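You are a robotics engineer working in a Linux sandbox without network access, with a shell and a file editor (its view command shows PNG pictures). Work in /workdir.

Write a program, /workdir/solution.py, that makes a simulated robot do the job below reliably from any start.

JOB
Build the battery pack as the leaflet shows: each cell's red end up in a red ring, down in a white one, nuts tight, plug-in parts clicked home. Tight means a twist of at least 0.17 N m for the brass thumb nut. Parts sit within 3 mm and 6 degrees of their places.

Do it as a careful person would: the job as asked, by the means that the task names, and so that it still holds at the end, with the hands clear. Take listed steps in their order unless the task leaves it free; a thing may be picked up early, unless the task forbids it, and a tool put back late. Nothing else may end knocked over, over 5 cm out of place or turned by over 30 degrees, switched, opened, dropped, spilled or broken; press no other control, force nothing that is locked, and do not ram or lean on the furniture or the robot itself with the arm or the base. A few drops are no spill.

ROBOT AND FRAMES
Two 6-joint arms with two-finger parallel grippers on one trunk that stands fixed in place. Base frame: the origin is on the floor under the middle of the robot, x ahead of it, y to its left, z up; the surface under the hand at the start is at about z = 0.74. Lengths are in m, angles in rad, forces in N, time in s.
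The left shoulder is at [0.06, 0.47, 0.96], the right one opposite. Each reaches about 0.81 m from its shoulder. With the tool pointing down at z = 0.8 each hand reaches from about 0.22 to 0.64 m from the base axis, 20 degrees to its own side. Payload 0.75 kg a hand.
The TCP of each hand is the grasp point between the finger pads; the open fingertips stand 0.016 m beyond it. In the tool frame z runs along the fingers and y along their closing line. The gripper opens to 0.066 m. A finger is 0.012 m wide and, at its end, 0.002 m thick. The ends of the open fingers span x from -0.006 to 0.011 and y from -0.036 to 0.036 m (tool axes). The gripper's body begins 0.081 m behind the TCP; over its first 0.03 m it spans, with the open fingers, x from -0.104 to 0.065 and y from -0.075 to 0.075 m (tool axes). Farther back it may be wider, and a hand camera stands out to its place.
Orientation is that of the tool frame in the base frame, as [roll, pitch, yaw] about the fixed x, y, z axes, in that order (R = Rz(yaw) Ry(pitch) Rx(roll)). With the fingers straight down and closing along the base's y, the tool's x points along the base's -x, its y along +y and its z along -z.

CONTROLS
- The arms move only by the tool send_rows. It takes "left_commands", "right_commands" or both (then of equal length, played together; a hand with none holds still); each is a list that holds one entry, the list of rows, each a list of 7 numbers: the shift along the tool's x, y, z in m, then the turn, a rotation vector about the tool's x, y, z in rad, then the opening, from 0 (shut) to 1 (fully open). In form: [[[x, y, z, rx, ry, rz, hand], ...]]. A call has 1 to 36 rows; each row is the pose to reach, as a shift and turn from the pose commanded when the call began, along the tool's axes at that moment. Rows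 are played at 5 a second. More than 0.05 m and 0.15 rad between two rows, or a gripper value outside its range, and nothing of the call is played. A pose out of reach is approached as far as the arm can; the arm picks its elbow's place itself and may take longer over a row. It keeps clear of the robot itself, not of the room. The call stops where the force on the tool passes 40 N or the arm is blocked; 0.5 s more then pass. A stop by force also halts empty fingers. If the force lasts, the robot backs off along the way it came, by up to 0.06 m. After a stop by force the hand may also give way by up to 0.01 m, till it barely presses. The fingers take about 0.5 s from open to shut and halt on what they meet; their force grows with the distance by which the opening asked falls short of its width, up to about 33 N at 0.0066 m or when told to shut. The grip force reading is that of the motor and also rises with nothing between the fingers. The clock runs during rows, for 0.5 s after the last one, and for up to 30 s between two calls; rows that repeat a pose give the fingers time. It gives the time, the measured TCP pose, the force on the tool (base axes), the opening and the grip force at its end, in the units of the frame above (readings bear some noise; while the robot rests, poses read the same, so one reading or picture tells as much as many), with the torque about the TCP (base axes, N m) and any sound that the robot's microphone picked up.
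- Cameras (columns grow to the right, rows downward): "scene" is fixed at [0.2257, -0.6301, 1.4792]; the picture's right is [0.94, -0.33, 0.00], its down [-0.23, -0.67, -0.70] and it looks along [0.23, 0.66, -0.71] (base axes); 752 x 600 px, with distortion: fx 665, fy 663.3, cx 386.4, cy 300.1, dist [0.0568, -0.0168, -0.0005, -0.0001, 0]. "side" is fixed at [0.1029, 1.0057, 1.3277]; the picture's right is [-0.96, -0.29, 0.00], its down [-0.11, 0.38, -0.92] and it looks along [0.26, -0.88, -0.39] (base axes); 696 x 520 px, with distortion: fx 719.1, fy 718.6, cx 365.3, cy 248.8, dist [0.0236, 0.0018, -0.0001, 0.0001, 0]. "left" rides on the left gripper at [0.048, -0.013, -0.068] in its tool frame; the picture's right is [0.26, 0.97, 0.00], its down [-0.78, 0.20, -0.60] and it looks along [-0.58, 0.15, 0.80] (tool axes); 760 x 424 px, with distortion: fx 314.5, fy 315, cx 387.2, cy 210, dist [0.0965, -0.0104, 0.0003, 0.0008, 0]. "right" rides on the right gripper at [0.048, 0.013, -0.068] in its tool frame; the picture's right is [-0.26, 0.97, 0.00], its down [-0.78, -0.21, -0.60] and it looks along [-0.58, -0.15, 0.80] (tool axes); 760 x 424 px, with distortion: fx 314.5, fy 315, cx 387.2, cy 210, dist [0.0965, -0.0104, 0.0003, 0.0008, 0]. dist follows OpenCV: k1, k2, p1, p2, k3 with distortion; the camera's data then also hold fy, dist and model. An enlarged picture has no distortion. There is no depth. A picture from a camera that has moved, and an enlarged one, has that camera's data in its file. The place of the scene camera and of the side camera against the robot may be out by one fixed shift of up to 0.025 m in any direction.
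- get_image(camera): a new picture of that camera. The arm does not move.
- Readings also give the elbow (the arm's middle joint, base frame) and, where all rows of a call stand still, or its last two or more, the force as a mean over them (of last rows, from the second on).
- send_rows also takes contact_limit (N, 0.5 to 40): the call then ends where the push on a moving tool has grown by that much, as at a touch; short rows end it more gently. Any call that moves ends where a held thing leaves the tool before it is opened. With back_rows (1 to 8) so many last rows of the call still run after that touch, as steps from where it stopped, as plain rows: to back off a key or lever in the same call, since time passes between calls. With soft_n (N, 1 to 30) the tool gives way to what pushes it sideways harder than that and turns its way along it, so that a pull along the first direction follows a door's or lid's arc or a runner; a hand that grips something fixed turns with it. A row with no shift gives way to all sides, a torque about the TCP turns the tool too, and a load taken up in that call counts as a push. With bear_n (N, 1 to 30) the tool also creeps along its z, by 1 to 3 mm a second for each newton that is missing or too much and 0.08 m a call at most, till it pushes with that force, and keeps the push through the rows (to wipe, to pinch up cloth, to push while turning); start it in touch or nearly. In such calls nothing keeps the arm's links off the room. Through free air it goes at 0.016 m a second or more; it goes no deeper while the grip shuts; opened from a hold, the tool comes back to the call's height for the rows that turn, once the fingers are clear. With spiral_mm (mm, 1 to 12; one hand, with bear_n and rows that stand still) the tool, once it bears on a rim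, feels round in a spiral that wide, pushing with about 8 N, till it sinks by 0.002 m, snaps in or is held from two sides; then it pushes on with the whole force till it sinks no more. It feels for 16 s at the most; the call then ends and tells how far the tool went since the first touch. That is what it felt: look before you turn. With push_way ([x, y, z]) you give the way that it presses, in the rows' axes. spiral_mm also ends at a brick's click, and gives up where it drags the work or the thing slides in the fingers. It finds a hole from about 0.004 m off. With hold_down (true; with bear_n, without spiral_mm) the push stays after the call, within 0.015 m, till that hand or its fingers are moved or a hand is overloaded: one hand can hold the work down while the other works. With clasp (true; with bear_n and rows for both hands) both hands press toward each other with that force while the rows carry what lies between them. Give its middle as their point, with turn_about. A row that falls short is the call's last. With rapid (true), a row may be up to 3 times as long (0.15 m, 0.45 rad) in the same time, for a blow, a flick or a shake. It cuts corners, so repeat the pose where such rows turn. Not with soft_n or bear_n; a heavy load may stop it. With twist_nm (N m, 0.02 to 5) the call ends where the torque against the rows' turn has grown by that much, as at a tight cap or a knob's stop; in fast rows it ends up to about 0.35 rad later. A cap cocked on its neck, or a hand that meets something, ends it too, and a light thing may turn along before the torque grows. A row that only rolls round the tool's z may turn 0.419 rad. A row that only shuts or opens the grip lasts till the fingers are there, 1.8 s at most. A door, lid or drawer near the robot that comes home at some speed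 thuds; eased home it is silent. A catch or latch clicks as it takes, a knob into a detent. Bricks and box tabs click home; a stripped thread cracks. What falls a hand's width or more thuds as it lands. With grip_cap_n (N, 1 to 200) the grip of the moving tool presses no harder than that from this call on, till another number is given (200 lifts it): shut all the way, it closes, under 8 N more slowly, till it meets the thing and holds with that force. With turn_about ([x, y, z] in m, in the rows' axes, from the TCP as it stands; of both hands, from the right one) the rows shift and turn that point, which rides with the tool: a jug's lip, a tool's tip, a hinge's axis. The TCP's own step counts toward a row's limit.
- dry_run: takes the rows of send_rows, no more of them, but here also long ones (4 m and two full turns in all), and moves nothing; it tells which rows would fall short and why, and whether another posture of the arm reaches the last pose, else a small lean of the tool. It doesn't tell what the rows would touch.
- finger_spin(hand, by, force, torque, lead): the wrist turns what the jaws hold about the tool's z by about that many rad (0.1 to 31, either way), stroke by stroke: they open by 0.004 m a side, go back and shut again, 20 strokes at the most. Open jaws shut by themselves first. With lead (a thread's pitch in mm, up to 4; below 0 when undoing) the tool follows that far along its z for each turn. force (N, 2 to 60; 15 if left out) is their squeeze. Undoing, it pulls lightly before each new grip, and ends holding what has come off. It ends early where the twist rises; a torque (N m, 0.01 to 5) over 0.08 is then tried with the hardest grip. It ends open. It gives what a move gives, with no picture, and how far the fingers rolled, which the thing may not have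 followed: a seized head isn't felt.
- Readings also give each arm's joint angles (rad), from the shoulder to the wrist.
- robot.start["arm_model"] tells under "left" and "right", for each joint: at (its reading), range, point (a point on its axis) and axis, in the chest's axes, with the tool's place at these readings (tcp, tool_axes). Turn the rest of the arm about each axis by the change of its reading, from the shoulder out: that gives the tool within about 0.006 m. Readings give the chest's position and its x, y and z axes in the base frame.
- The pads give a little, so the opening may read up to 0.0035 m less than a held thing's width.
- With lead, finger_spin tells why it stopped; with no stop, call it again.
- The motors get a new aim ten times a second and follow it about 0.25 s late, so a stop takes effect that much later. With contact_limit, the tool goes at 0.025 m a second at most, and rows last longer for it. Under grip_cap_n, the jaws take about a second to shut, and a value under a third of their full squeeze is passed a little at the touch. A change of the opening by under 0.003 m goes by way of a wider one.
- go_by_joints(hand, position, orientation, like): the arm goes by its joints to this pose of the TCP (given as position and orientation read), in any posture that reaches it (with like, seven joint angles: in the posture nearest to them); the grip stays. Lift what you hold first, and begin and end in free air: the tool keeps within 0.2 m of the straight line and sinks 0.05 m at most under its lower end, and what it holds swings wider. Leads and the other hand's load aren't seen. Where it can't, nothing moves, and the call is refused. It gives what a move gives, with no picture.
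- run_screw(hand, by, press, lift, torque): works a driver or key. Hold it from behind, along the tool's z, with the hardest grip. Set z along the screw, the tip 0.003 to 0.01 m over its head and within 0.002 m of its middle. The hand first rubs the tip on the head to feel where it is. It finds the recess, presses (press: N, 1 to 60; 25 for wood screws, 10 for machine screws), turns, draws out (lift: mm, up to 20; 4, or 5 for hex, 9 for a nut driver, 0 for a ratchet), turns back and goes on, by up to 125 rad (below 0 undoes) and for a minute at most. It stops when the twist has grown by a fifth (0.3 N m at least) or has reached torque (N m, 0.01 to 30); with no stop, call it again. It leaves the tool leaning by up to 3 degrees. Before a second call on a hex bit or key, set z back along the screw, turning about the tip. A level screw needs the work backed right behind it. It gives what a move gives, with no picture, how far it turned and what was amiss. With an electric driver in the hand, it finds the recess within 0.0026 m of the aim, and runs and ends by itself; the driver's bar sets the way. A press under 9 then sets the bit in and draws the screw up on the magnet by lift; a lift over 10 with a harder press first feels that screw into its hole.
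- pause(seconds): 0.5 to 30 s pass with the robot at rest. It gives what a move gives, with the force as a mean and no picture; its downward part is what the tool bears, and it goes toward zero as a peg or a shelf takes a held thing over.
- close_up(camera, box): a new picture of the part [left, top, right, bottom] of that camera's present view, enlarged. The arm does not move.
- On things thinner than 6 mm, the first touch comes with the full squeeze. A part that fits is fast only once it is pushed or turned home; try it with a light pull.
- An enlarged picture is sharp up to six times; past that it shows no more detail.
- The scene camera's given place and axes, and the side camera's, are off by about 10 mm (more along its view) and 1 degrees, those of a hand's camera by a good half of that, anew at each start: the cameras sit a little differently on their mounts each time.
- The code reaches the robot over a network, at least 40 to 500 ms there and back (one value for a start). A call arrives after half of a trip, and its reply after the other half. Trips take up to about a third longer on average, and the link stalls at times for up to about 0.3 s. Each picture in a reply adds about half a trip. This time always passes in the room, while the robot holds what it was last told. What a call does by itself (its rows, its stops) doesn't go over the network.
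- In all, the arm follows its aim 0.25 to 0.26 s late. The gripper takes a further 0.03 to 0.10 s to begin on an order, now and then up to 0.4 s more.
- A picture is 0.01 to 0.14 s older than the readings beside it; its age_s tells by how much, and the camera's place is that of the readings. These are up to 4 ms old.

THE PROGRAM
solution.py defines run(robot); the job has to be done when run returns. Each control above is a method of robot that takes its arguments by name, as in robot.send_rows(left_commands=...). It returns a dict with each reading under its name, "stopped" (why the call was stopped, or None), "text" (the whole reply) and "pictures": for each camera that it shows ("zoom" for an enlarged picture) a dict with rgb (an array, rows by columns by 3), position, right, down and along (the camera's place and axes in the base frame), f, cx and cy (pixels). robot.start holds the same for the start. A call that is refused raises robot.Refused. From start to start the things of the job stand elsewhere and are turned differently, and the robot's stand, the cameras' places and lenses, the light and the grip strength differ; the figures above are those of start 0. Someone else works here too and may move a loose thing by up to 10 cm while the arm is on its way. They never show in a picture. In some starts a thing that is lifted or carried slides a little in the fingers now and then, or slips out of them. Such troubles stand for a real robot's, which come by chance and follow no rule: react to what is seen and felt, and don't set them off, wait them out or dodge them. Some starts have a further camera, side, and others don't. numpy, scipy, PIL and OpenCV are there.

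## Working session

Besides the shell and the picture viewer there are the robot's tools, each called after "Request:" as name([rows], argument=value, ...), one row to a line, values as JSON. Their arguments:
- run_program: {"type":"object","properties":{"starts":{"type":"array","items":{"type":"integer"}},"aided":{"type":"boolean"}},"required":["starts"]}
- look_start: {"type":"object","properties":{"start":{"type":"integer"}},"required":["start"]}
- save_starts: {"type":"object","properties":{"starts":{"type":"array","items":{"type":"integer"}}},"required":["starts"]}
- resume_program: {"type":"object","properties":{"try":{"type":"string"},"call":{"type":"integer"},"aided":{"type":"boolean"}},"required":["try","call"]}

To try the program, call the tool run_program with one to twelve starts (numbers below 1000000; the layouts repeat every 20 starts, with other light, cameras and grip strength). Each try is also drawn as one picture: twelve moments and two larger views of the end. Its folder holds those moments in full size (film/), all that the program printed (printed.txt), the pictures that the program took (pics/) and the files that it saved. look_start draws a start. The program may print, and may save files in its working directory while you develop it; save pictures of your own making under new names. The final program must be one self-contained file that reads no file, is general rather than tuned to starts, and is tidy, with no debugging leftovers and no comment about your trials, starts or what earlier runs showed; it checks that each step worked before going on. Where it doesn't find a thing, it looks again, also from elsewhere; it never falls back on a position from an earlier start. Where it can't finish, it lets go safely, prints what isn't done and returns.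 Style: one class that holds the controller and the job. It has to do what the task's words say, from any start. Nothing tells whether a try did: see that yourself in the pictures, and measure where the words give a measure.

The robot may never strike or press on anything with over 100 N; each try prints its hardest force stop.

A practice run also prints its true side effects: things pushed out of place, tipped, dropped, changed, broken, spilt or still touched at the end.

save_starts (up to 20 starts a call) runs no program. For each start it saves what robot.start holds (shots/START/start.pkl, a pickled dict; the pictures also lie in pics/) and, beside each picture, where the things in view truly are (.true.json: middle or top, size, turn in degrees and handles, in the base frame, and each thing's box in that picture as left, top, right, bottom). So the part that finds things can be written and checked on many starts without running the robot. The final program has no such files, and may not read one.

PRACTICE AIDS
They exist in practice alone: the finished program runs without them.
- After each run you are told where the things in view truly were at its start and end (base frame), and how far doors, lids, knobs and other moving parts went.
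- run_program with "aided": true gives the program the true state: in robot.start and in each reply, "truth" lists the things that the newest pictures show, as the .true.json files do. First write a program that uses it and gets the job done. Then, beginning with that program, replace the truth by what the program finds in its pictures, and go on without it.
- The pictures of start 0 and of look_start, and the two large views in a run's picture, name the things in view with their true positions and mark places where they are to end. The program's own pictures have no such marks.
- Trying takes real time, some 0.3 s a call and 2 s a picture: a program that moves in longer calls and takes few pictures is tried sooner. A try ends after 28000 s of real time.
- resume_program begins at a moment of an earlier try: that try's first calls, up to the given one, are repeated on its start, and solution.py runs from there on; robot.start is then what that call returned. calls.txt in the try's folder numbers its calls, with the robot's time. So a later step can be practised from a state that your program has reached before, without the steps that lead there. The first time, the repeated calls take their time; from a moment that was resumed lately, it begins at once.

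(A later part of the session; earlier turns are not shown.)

Request:
run_program(starts=[13], aided=true)

```text
start 13: the program ran to its end; ended at 1 s after 8 calls; force stops 0; side effects: none; picture: runs/002_start13/film.png
truly, at the start (base frame, m): teal lithium cell middle [0.375, 0.245, 0.757], turned 90.0 degrees; teal lithium cell middle [0.375, 0.195, 0.757], turned 90.0 degrees; teal lithium cell middle [0.375, 0.145, 0.757], turned 90.0 degrees; teal lithium cell middle [0.375, 0.095, 0.757], turned 90.0 degrees; teal lithium cell middle [0.475, 0.245, 0.757], turned 90.0 degrees; teal lithium cell middle [0.475, 0.195, 0.757], turned 90.0 degrees; teal lithium cell middle [0.475, 0.145, 0.757], turned 90.0 degrees; teal lithium cell middle [0.475, 0.095, 0.757], turned 90.0 degrees; cell spacer grid middle [0.365, -0.272, 0.769], turned -90.0 degrees; copper contact plate middle [0.585, 0.225, 0.756], turned -90.0 degrees; copper contact plate middle [0.585, 0.14, 0.756], turned -90.0 degrees; battery pack cover middle [0.46, -0.272, 0.767], turned -90.0 degrees; brass thumb nut middle [0.555, 0.078, 0.754], turned 90.0 degrees; brass thumb nut middle [0.61, 0.078, 0.754], turned 90.0 degrees; green temperature probe middle [0.57, -0.262, 0.772], turned -90.0 degrees; blue blade fuse middle [0.57, -0.21, 0.761], turned -90.0 degrees
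truly, at the end (base frame, m): teal lithium cell middle [0.375, 0.245, 0.757], turned 90.0 degrees; teal lithium cell middle [0.375, 0.195, 0.757], turned 90.0 degrees; teal lithium cell middle [0.375, 0.145, 0.757], turned 90.0 degrees; teal lithium cell middle [0.375, 0.095, 0.757], turned 90.0 degrees; teal lithium cell middle [0.475, 0.245, 0.757], turned 90.0 degrees; teal lithium cell middle [0.475, 0.195, 0.757], turned 90.0 degrees; teal lithium cell middle [0.475, 0.145, 0.757], turned 90.0 degrees; teal lithium cell middle [0.475, 0.095, 0.757], turned 90.0 degrees; cell spacer grid middle [0.365, -0.272, 0.769], turned -90.0 degrees; copper contact plate middle [0.585, 0.225, 0.756], turned -90.0 degrees; copper contact plate middle [0.585, 0.14, 0.756], turned -90.0 degrees; battery pack cover middle [0.46, -0.272, 0.767], turned -90.0 degrees; brass thumb nut middle [0.555, 0.078, 0.754], turned 90.0 degrees; brass thumb nut middle [0.61, 0.078, 0.754], turned 90.0 degrees; green temperature probe middle [0.57, -0.262, 0.772], turned -90.0 degrees; blue blade fuse middle [0.57, -0.21, 0.761], turned -90.0 degrees
rt']
leaf {'position': array([-0.0256,  0.3723,  1.4887]), 'right': array([-0.58  , -0.8146,  0.    ]), 'down': array([-0.6032,  0.4295, -0.672 ]), 'along': array([ 0.5474, -0.3898, -0.7405]), 'f': 1388.3, 'cx': 687.9, 'cy': 582.1, 'age_s': 0.088, 'rgb': (599, 752, 3)}
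1.90 times; it has an f, cx and cy of its own
leaf {'position': array([-0.0256,  0.3723,  1.4887]), 'right': array([-0.58  , -0.8146,  0.    ]), 'down': array([-0.6032,  0.4295, -0.672 ]), 'along': array([ 0.5474, -0.3898, -0.7405]), 'f': 3468.4, 'cx': 1349.2, 'cy': 962.0, 'age_s': 0.122, 'rgb': (599, 752, 3)}
4.75 times; it has an f, cx and cy of its own
leaf {'position': array([-0.0256,  0.3723,  1.4887]), 'right': array([-0.58  , -0.8146,  0.    ]), 'down': array([-0.6032,  0.4295, -0.672 ]), 'along': array([ 0.5474, -0.3898, -0.7405]), 'f': 3447.2, 'cx': 828.8, 'cy': 1193.9, 'age_s': 0.098, 'rgb': (599, 752, 3)}
4.72 times; it has an f, cx and cy of its own
leaf {'position': array([-0.0256,  0.3723,  1.4887]), 'right': array([-0.58  , -0.8146,  0.    ]), 'down': array([-0.6032,  0.4295, -0.672 ]), 'along': array([ 0.5474, -0.3898, -0.7405]), 'f': 3443.6, 'cx': 452.7, 'cy': 1380.0, 'age_s': 0.064, 'rgb': (599, 752, 3)}
4.72 times; it has an f, cx and cy of its own
leaf {'position': array([-0.0256,  0.3723,  1.4887]), 'right': array([-0.58  , -0.8146,  0.    ]), 'down': array([-0.6032,  0.4295, -0.672 ]), 'along': array([ 0.5474, -0.3898, -0.7405]), 'f': 3454.2, 'cx': 1112.5, 'cy': 678.3, 'age_s': 0.097, 'rgb': (599, 752, 3)}
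4.73 times; it has an f, cx and cy of its own
leaf {'position': array([-0.0256,  0.3723,  1.4887]), 'right': array([-0.58  , -0.8146,  0.    ]), 'down': array([-0.6032,  0.4295, -0.672 ]), 'along': array([ 0.5474, -0.3898, -0.7405]), 'f': 3436.6, 'cx': 640.8, 'cy': 911.3, 'age_s': 0.074, 'rgb': (599, 752, 3)}
4.71 times; it has an f, cx and cy of its own
leaf {'position': array([-0.0256,  0.3723,  1.4887]), 'right': array([-0.58  , -0.8146,  0.    ]), 'down': array([-0.6032,  0.4295, -0.672 ]), 'along': array([ 0.5474, -0.3898, -0.7405]), 'f': 3436.6, 'cx': 311.9, 'cy': 1051.8, 'age_s': 0.107, 'rgb': (599, 752, 3)}
4.71 times; it has an f, cx and cy of its own
holder {'position': array([-0.0256,  0.3723,  1.4887]), 'right': array([-0.58  , -0.8146,  0.    ]), 'down': array([-0.6032,  0.4295, -0.672 ]), 'along': array([ 0.5474, -0.3898, -0.7405]), 'f': 3433.1, 'cx': 218.2, 'cy': 441.3, 'age_s': 0.093, 'rgb': (599, 752, 3)}
4.70 times; it has an f, cx and cy of its own
```

```bash
cd /workdir; ls -R runs; head -c 1500 runs/002_start13/printed.txt; grep -n "close_up" runs/002_start13/printed.txt | head -3; cat runs/002_start13/calls.txt; cat > tools/mont.py <<'EOF'
import sys,cv2,numpy as np,glob,os
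out=sys.argv[1]; cols=int(sys.argv[2]); sc=float(sys.argv[3]); fs=sys.argv[4:]
ims=[]
for f in fs:
    im=cv2.imread(f)
    im=cv2.resize(im,None,fx=sc,fy=sc,interpolation=cv2.INTER_AREA if sc<1 else cv2.INTER_CUBIC)
    cv2.putText(im,os.path.basename(f)[:-4],(4,16),0,0.5,(0,255,255),1)
    ims.append(im)
h=max(i.shape[0] for i in ims); w=max(i.shape[1] for i in ims)
rows=(len(ims)+cols-1)//cols
M=np.zeros((rows*h,cols*w,3),np.uint8)
for k,i in enumerate(ims):
    M[k//cols*h:k//cols*h+i.shape[0],k%cols*w:k%cols*w+i.shape[1]]=i
cv2.imwrite(out,M)
EOF
python3 tools/mont.py v/m.png 3 0.88 $(ls runs/002_start13/pics/*zoom*.png)
```

```text
runs:
002_start13

runs/002_start13:
calls.txt
film
film.png
pics
printed.txt
solution.py

runs/002_start13/film:
00_0s.png
01_0s.png
02_0s.png
03_0s.png
04_0s.png
05_0s.png
06_1s.png
07_1s.png
08_1s.png
09_1s.png
10_1s.png
11_1s.png

runs/002_start13/pics:
000_left.json
000_left.png
000_right.json
000_right.png
000_scene.json
000_scene.png
000_side.json
000_side.png
001_zoom.json
001_zoom.png
002_zoom.json
002_zoom.png
003_zoom.json
003_zoom.png
004_zoom.json
004_zoom.png
005_zoom.json
005_zoom.png
006_zoom.json
006_zoom.png
007_zoom.json
007_zoom.png
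008_zoom.json
008_zoom.png
['stopped', 'text', 'time', 'left_position', 'left_orientation', 'left_force', 'left_ft_torque', 'left_gripper_width', 'left_grip_force', 'left_joint angles', 'left_elbow', 'right_position', 'right_orientation', 'right_force', 'right_ft_torque', 'right_gripper_width', 'right_grip_force', 'right_joint angles', 'right_elbow', 'chest position', 'chest axes', 'truth', 'pictures', 'arm_model']
[{'name': 'teal lithium cell', 'centre': [0.375, 0.245, 0.757], 'size': [0.018, 0.018, 0.065], 'yaw': 90.0, 'tilt': 90, 'foot_top_z': [0.748, 0.766]}, {'name': 'teal lithium cell', 'centre': [0.375, 0.195, 0.757], 'size': [0.018, 0.018, 0.065], 'yaw': 90.0, 'tilt': 90, 'foot_top_z': [0.748, 0.766]}, {'name': 'teal lithium cell', 'centre': [0.375, 0.145, 0.757], 'size': [0.018, 0.018, 0.065], 'yaw': 90.0, 'tilt': 90, 'foot_top_z': [0.748, 0.766]}, {'name': 'teal lithium cell', 'centre': [0.375, 0.095, 0.757], 'size': [0.018, 0.018, 0.065], 'yaw': 90.0, 'tilt': 90, 'foot_top_z': [0.748, 0.766]}, {'name': 'teal lithium cell', 'centre': [0.475, 0.245, 0.757], 'size': [0.018, 0.018, 0.065], 'yaw': 90.0, 'tilt': 90, 'foot_top_z': [0.748, 0.766]}, {'name': 'teal lithium cell', 'centre': [0.475, 0.195, 0.757], 'size': [0.018, 0.018, 0.065], 'yaw': 90.0, 'tilt': 90, 'foot_top_z': [0.748, 0.766]}, {'name': 'teal lithium cell', 'centre': [0.475, 0.145, 0.757], 'size': [0.018, 0.018, 0.065], 'yaw': 90.0, 'tilt': 90, 'foot_top_z': [0.748, 0.766]}, {'name': 'teal lithium cell', 'centre': [0.475, 0.095, 0.1 0.1 s close_up
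2 0.2 s close_up
3 0.3 s close_up
4 0.4 s close_up
5 0.5 s close_up
6 0.6 s close_up
7 0.7 s close_up
8 0.8 s close_up
```

View /workdir/v/m.png

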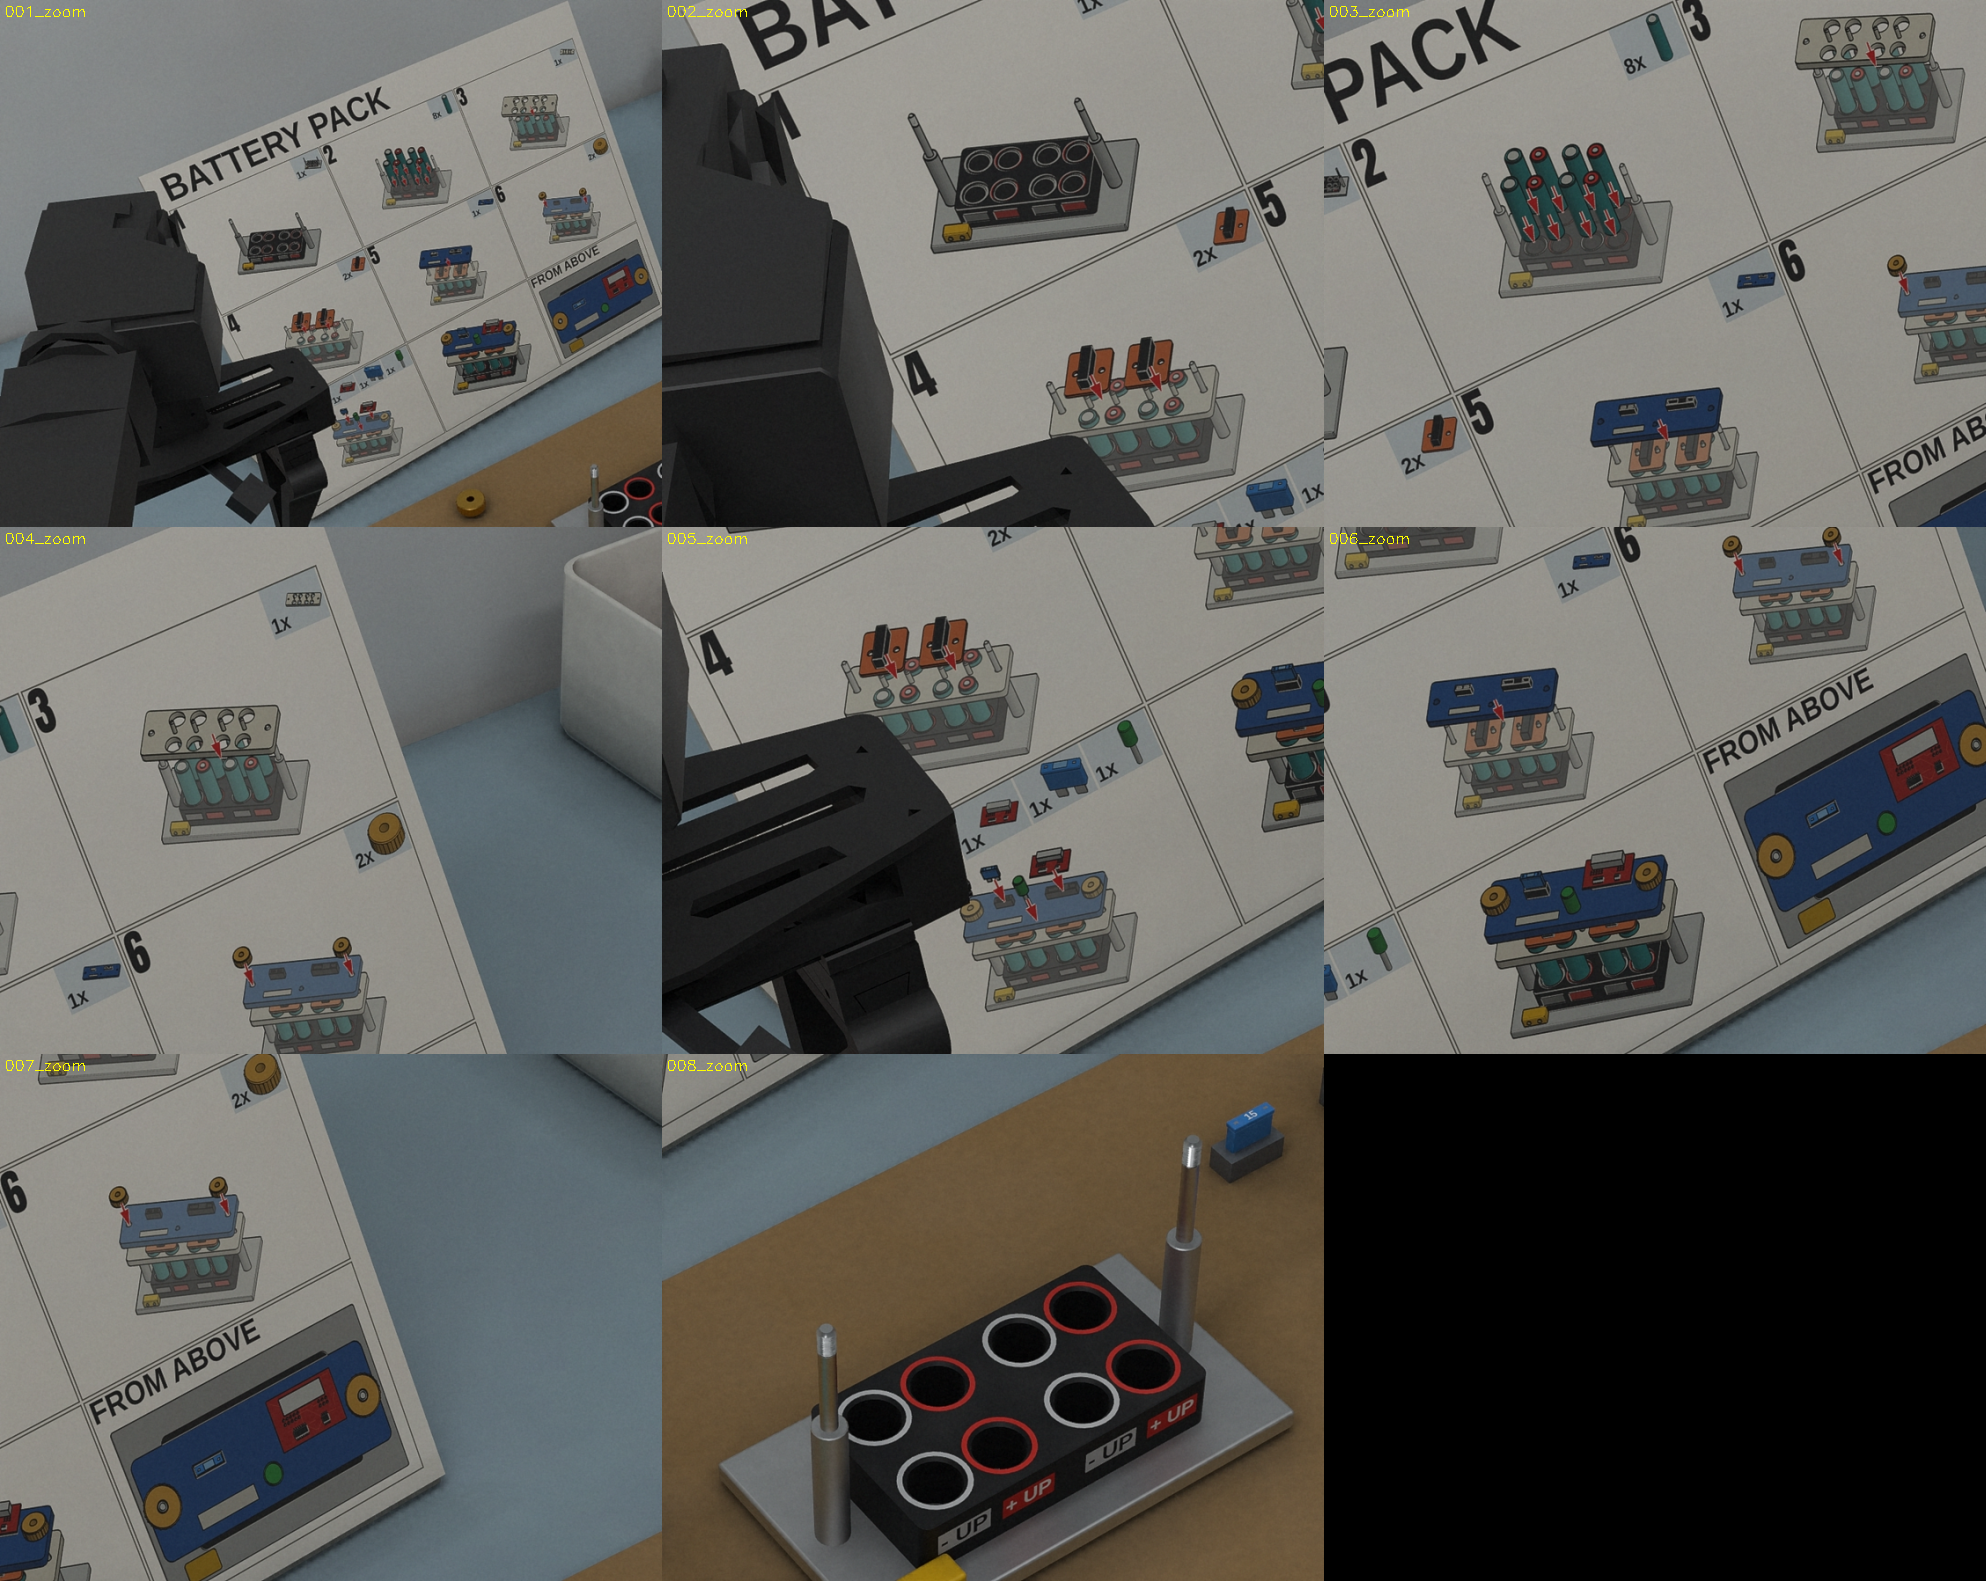

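```bash
cd /workdir; cat > solution.py <<'EOF'
import numpy as np, cv2, pickle, os, time
from scipy.spatial.transform import Rotation as Ro
np.set_printoptions(precision=4,suppress=True,linewidth=200)
DOWN=np.array([[-1,0,0],[0,1,0],[0,0,-1.]])
def Rz(a): return Ro.from_euler('z',a,degrees=True).as_matrix()
def Ry(a): return Ro.from_euler('y',a,degrees=True).as_matrix()
class D:
    def __init__(s,robot):
        s.r=robot; s.last=robot.start; s.grip={'left':1.,'right':1.}
        s.cmd={h:s.pose(h) for h in ('left','right')}
    def pose(s,h):
        return np.array(s.last[h+'_position']),Ro.from_euler('xyz',s.last[h+'_orientation']).as_matrix()
    def move(s,h,p,R,g=None,step=0.03,hold=1,**kw):
        p0,R0=s.cmd[h]; p=np.array(p,float)
        d=R0.T@(p-p0); w=Ro.from_matrix(R0.T@R).as_rotvec()
        n=int(max(1,np.ceil(np.linalg.norm(d)/step),np.ceil(np.linalg.norm(w)/0.12)))
        if g is not None: s.grip[h]=g
        rows=[list(map(float,np.r_[d*min(1,(i+1)/n),w*min(1,(i+1)/n),s.grip[h]])) for i in range(n+hold)]
        r=s.r.send_rows(**{h+'_commands':[rows]},**kw); s.last=r; s.cmd[h]=(p,R)
        q,Q=s.pose(h)
        print(h,'to',p,'err mm',(q-p)*1e3,'deg',np.degrees(Ro.from_matrix(Q@R.T).as_rotvec()),'F',r[h+'_force'],r['stopped'],list(r.get('pictures',{})),r['time'])
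        return r
def run(robot):
    print(os.getcwd())
    d=D(robot)
    def img(h): 
        return robot.get_image(camera=h)
    r=d.move('right',[0.40,-0.272,0.86],DOWN); print(r['text'])
    r=img('right'); print(r['text'])
    d.move('right',[0.34,-0.272,0.83],DOWN); img('right')
    d.move('right',[0.44,-0.272,0.83],DOWN); img('right')
    d.move('right',[0.54,-0.235,0.83],DOWN); img('right')
    robot.close_up(camera='right',box=[280,60,520,200])
    d.move('right',[0.55,-0.32,0.81],DOWN); img('right')
    robot.close_up(camera='right',box=[280,60,520,200])
    d.move('right',[0.45,-0.3,0.95],DOWN)
    d.move('left',[0.42,0.17,0.86],DOWN); img('left')
    d.move('left',[0.56,0.14,0.82],DOWN); img('left')
    d.move('left',[0.45,0.05,0.92],DOWN)
    d.move('left',[0.47,-0.05,0.88],DOWN); img('left')
    d.move('left',[0.47,-0.05,0.88],DOWN,g=0.27,hold=3); img('left')
    d.move('left',[0.47,-0.05,0.88],DOWN,g=0.,hold=3); img('left')
EOF
```

```text
(no output)
```

Request:
run_program(starts=[12])

```text
start 12: the program ran to its end; ended at 31 s after 24 calls; force stops 0; side effects: none; picture: runs/003_start12/film.png
truly, at the start (base frame, m): teal lithium cell middle [0.375, 0.245, 0.757], turned 90.0 degrees; teal lithium cell middle [0.375, 0.195, 0.757], turned 90.0 degrees; teal lithium cell middle [0.375, 0.145, 0.757], turned 90.0 degrees; teal lithium cell middle [0.375, 0.095, 0.757], turned 90.0 degrees; teal lithium cell middle [0.475, 0.245, 0.757], turned 90.0 degrees; teal lithium cell middle [0.475, 0.195, 0.757], turned 90.0 degrees; teal lithium cell middle [0.475, 0.145, 0.757], turned 90.0 degrees; teal lithium cell middle [0.475, 0.095, 0.757], turned 90.0 degrees; cell spacer grid middle [0.365, -0.272, 0.769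], turned -90.0 degrees; copper contact plate middle [0.585, 0.225, 0.756], turned -90.0 degrees; copper contact plate middle [0.585, 0.14, 0.756], turned -90.0 degrees; battery pack cover middle [0.46, -0.272, 0.767], turned -90.0 degrees; brass thumb nut middle [0.555, 0.078, 0.754], turned 90.0 degrees; brass thumb nut middle [0.61, 0.078, 0.754], turned 90.0 degrees; green temperature probe middle [0.57, -0.262, 0.772], turned -90.0 degrees; blue blade fuse middle [0.57, -0.21, 0.761], turned -90.0 degrees
truly, at the end (base frame, m): teal lithium cell middle [0.375, 0.245, 0.757], turned 90.0 degrees; teal lithium cell middle [0.375, 0.195, 0.757], turned 90.0 degrees; teal lithium cell middle [0.375, 0.145, 0.757], turned 90.0 degrees; teal lithium cell middle [0.375, 0.095, 0.757], turned 90.0 degrees; teal lithium cell middle [0.475, 0.245, 0.757], turned 90.0 degrees; teal lithium cell middle [0.475, 0.195, 0.757], turned 90.0 degrees; teal lithium cell middle [0.475, 0.145, 0.757], turned 90.0 degrees; teal lithium cell middle [0.475, 0.095, 0.757], turned 90.0 degrees; cell spacer grid middle [0.365, -0.272, 0.769], turned -90.0 degrees; copper contact plate middle [0.585, 0.225, 0.756], turned -90.0 degrees; copper contact plate middle [0.585, 0.14, 0.756], turned -90.0 degrees; battery pack cover middle [0.46, -0.272, 0.767], turned -90.0 degrees; brass thumb nut middle [0.555, 0.078, 0.754], turned 90.0 degrees; brass thumb nut middle [0.61, 0.078, 0.754], turned 90.0 degrees; green temperature probe middle [0.57, -0.262, 0.772], turned -90.0 degrees; blue blade fuse middle [0.57, -0.21, 0.761], turned -90.0 degrees
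/workdir/runs/003_start12
right to [ 0.4   -0.272  0.86 ] err mm [1.5 0.7 5.4] deg [ 0.4926 -0.4007  0.093 ] F [0.6, -0.1, 3.5] None [] 2.6
time: 2.6
left_position: [0.4542, 0.3132, 1.0187]
left_orientation: [3.136, -0.012, 3.14]
left_force: [-1.1, -0.1, -1.6]
left_ft_torque: [0.01, -0.12, 0.03]
left_gripper_width: 0.066
left_grip_force: 0.0
left_joint angles: [0.379, 0.234, 0.0, 1.401, 0.0, 1.52, 0.375]
left_elbow: [0.1788, 0.423, 1.2381]
right_position: [0.4015, -0.2713, 0.8654]
right_orientation: [3.133, 0.007, -3.14]
right_force: [0.6, -0.1, 3.5]
right_ft_torque: [-0.14, 0.13, 0.05]
right_gripper_width: 0.066
right_grip_force: 0.1
right_joint angles: [0.525, 0.288, 0.0, 1.866, 0.003, 0.977, 0.52]
right_elbow: [0.1828, -0.399, 1.2309]
right joints allow a turn about the tool's z of: [2.443, -3.491]
chest position: [-0.0002, 0.0001, 0.96]
chest axes: [[1.0, 0.0, 0.0], [0.0, 1.0, 0.0], [0.0, 0.0, 1.0]]
taken
right to [ 0.34  -0.272  0.83 ] err mm [ 0.7  0.2 -2. ] deg [-0.0921  0.4582  0.2062] F [7.4, 5.0, -3.2] None [] 4.8
right to [ 0.44  -0.272  0.83 ] err mm [-2.  -0.4  0.1] deg [0.2631 0.0002 0.0913] F [-7.2, -3.8, 1.1] None [] 7.2
right to [ 0.54  -0.235  0.83 ] err mm [-3.4  1.4  1.4] deg [0.2055 0.1723 0.2055] F [-10.4, -5.5, -0.2] None [] 9.6
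right to [ 0.55 -0.32  0.81] err mm [ -3.7   1.5 -11.2] deg [-0.0902  1.3752 -0.0902] F [13.3, 4.2, -3.6] None [] 12.4
right to [ 0.45 -0.3   0.95] err mm [ 1.2  0.9 -6.7] deg [0.2626 0.6305 0.0898] F [8.1, 4.2, -0.7] None [] 15.8
left to [0.42 0.17 0.86] err mm [-1.7  5.3  2.2] deg [ 0.3207  0.2862 -0.0921] F [-6.8, 5.7, 1.1] None [] 18.4
left to [0.56 0.14 0.82] err mm [-1.5  0.8  1.3] deg [ 0.2058 -0.0001 -0.034 ] F [-15.8, 10.3, 1.7] None [] 21.2
left to [0.45 0.05 0.92] err mm [ -2.8  -0.6 -17.6] deg [ 1.5283  1.082  -0.5068] F [0.5, -1.1, -4.2] None [] 24.1
left to [ 0.47 -0.05  0.88] err mm [-17.9  87.9  28.7] deg [ 1.0084  0.5148 -0.0958] F [-1.6, 2.4, 0.6] None [] 25.2
left to [ 0.47 -0.05  0.88] err mm [-17.2  87.1  31. ] deg [ 0.6071  0.1714 -0.0922] F [-1.8, 3.0, 1.1] None [] 27.8
left to [ 0.47 -0.05  0.88] err mm [-17.3  87.   22.5] deg [ 1.1231  0.6293 -0.0974] F [2.3, -1.8, -2.3] None [] 30.3
```

```bash
cd /workdir; ls runs/003_start12/pics; python3 tools/mont.py v/m.png 2 1.2 $(ls runs/003_start12/pics/*.png | grep -v 000_ | head -7 | grep -v 001_); python3 tools/mont.py v/m2.png 2 1.2 $(ls runs/003_start12/pics/*.png | grep -v 000_ | tail -5)
```

```text
000_left.json
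000_left.png
000_right.json
000_right.png
000_scene.json
000_scene.png
000_side.json
000_side.png
002_right.json
002_right.png
004_right.json
004_right.png
007_right.json
007_right.png
009_right.json
009_right.png
010_zoom.json
010_zoom.png
013_right.json
013_right.png
014_zoom.json
014_zoom.png
018_left.json
018_left.png
021_left.json
021_left.png
024_left.json
024_left.png
027_left.json
027_left.png
029_left.json
029_left.png
```

View /workdir/v/m.png

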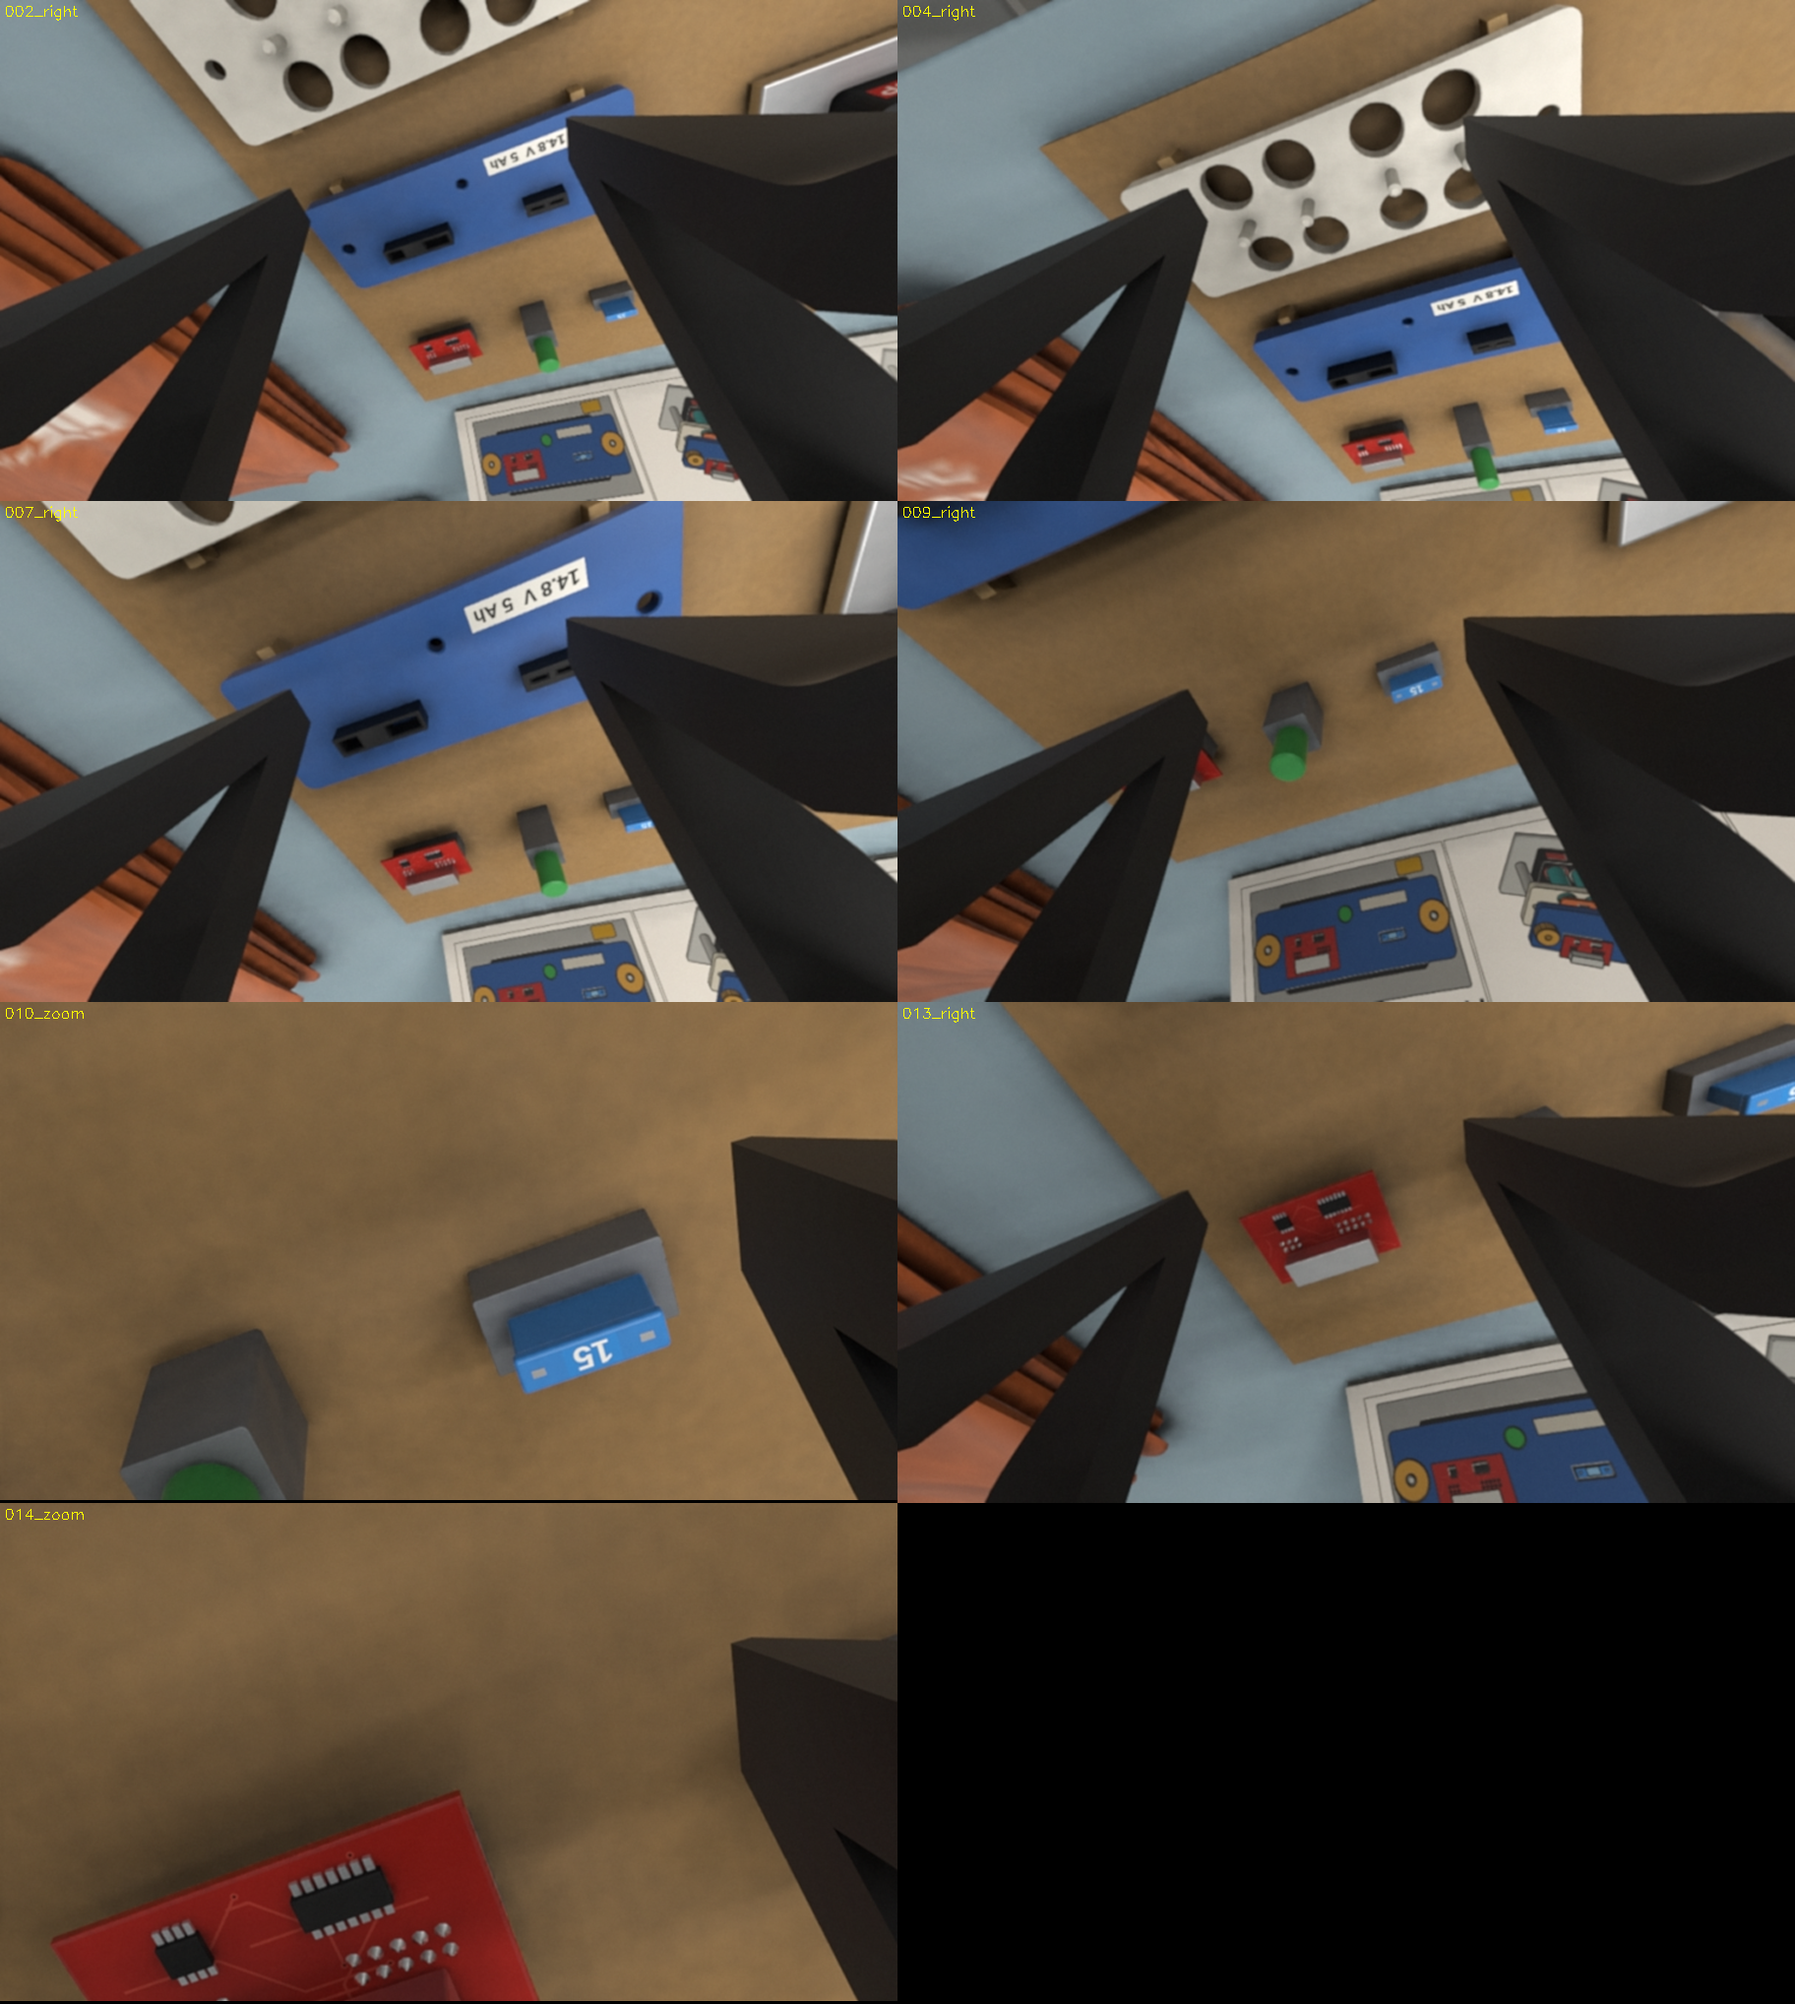

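View /workdir/v/m2.png

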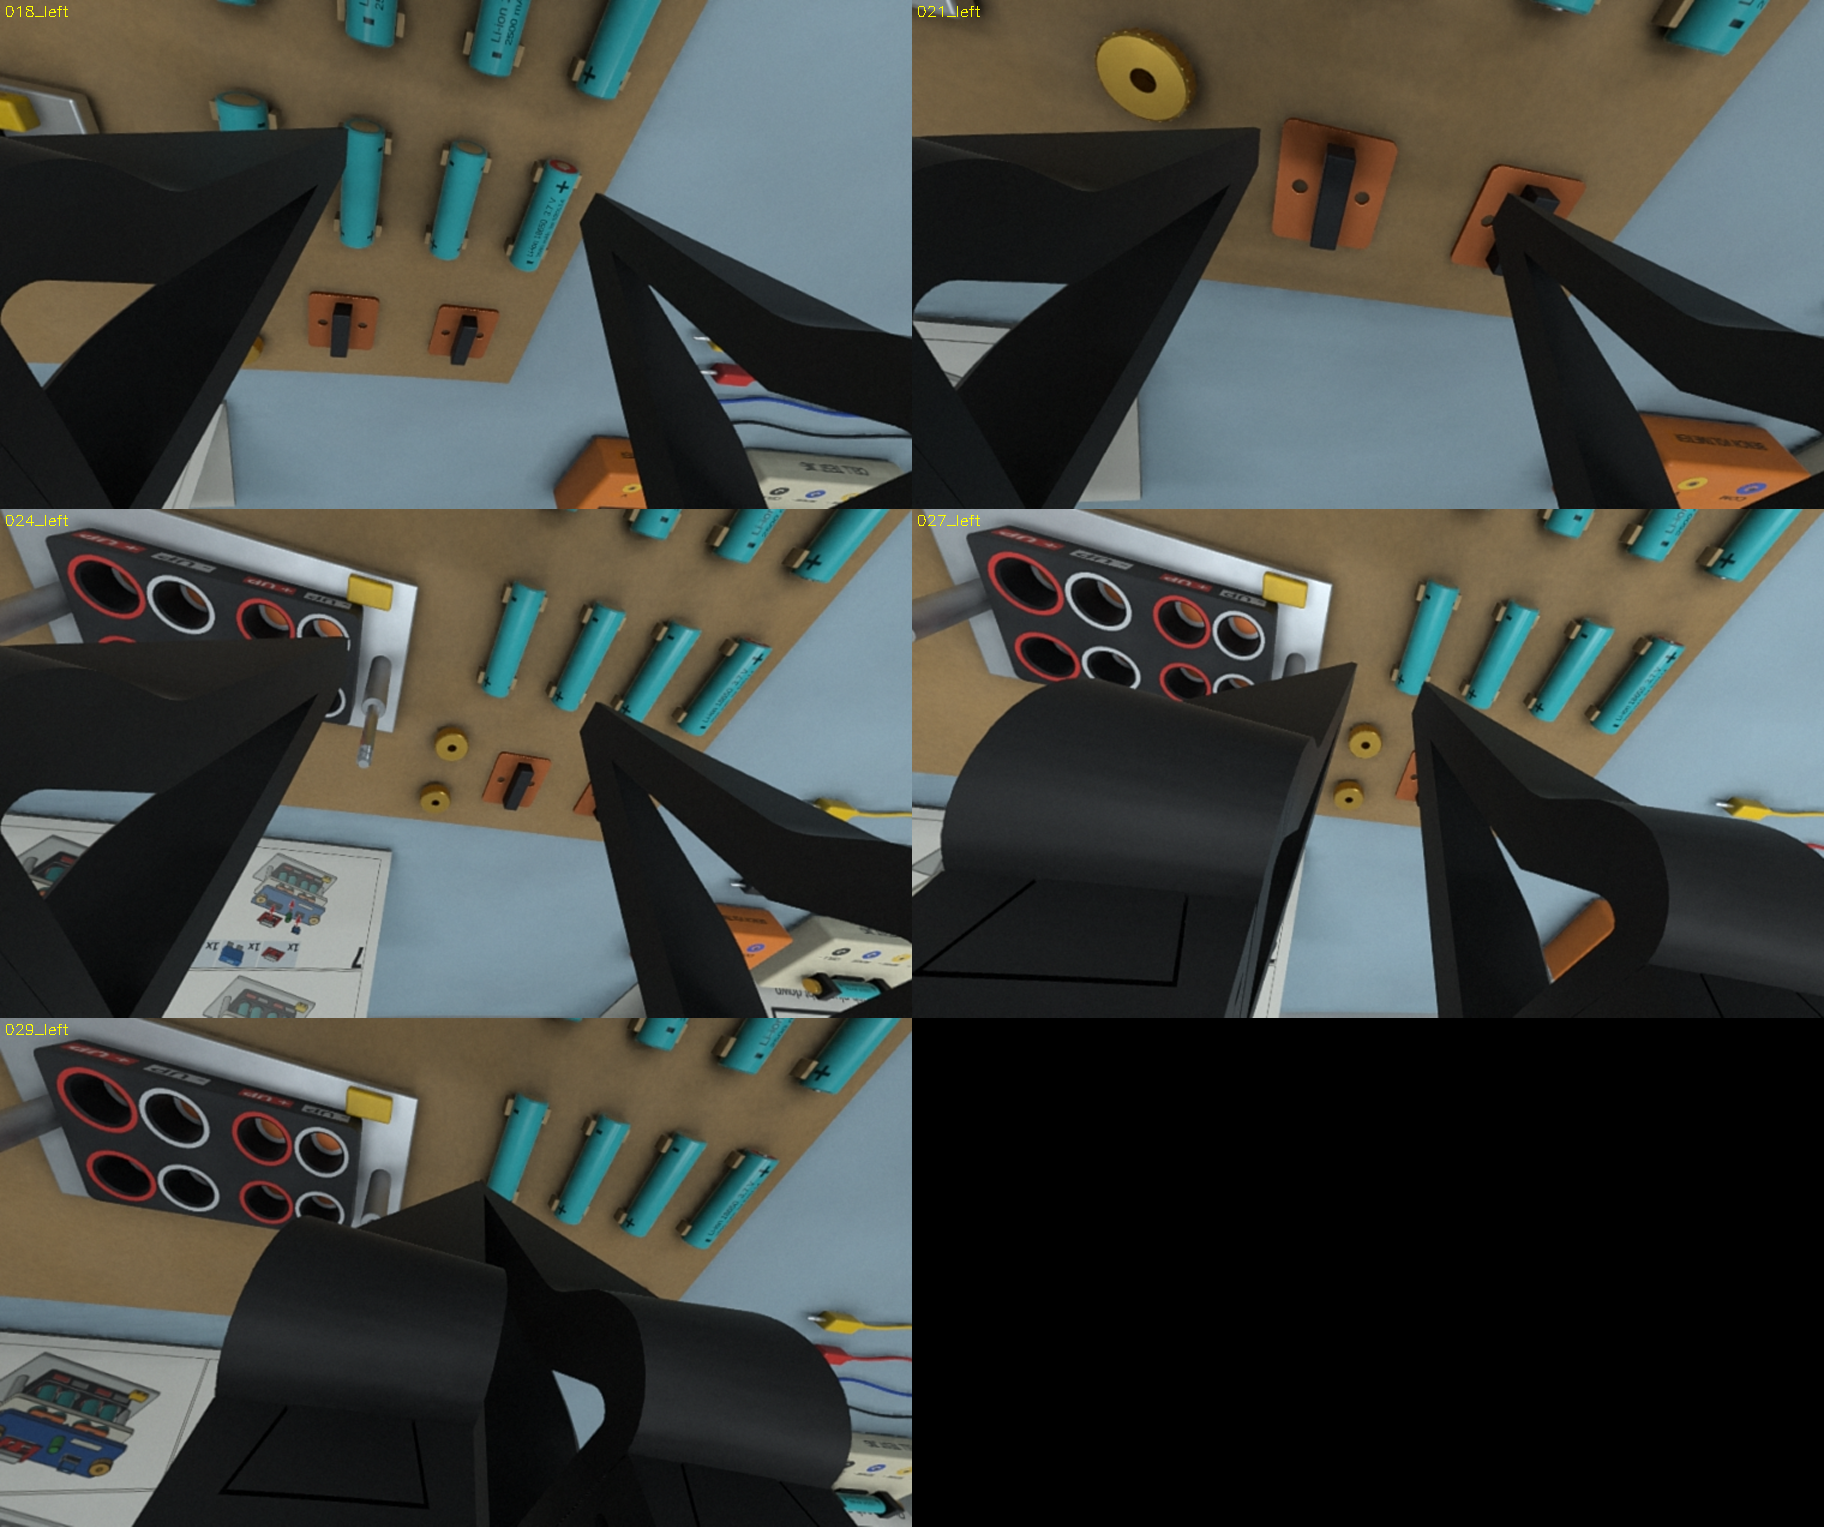

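```bash
cd /workdir; cat > solution.py <<'EOF'
import numpy as np, cv2, pickle, os, time
from scipy.spatial.transform import Rotation as Ro
np.set_printoptions(precision=4,suppress=True,linewidth=200)
def run(robot):
    s=robot.start
    t0=time.time()
    up=[[0,0,-0.04*(i+1),0,0,0,1] for i in range(3)]
    l=[[0.03*(i+1),0.045*(i+1)*0.8,-0.01*(i+1),0,0,0,1] for i in range(6)]
    r=[[0.015*(i+1),-0.045*(i+1),-0.01*(i+1),0,0,0,1] for i in range(6)]
    robot.send_rows(left_commands=[l],right_commands=[r])
    print('move',time.time()-t0)
    t0=time.time(); robot.pause(seconds=10); print('pause10',time.time()-t0)
    T={'holder':([0.5,-0.06,0.79],0.105),'grid':([0.365,-0.272,0.765],0.095),'cover':([0.46,-0.272,0.765],0.095),'plug':([0.57,-0.27,0.765],0.08),'plates':([0.585,0.15,0.755],0.10),'cells':([0.425,0.12,0.755],0.095)}
    for c in ('scene','side'):
        p=s['pictures'][c]
        for n,(P,h) in T.items():
            d=np.array(P)-p['position']; z=d@p['along']
            u=p['cx']+p['f']*(d@p['right'])/z; v=p['cy']+p['f']*(d@p['down'])/z
            w=p['f']*h/z*1.15
            H,W=p['rgb'].shape[:2]
            t0=time.time()
            try: robot.close_up(camera=c,box=[int(max(0,u-w)),int(max(0,v-w*0.75)),int(min(W,u+w)),int(min(H,v+w*0.75))])
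            except Exception as e: print(e)
            print(c,n,time.time()-t0)
EOF
```

```text
(no output)
```

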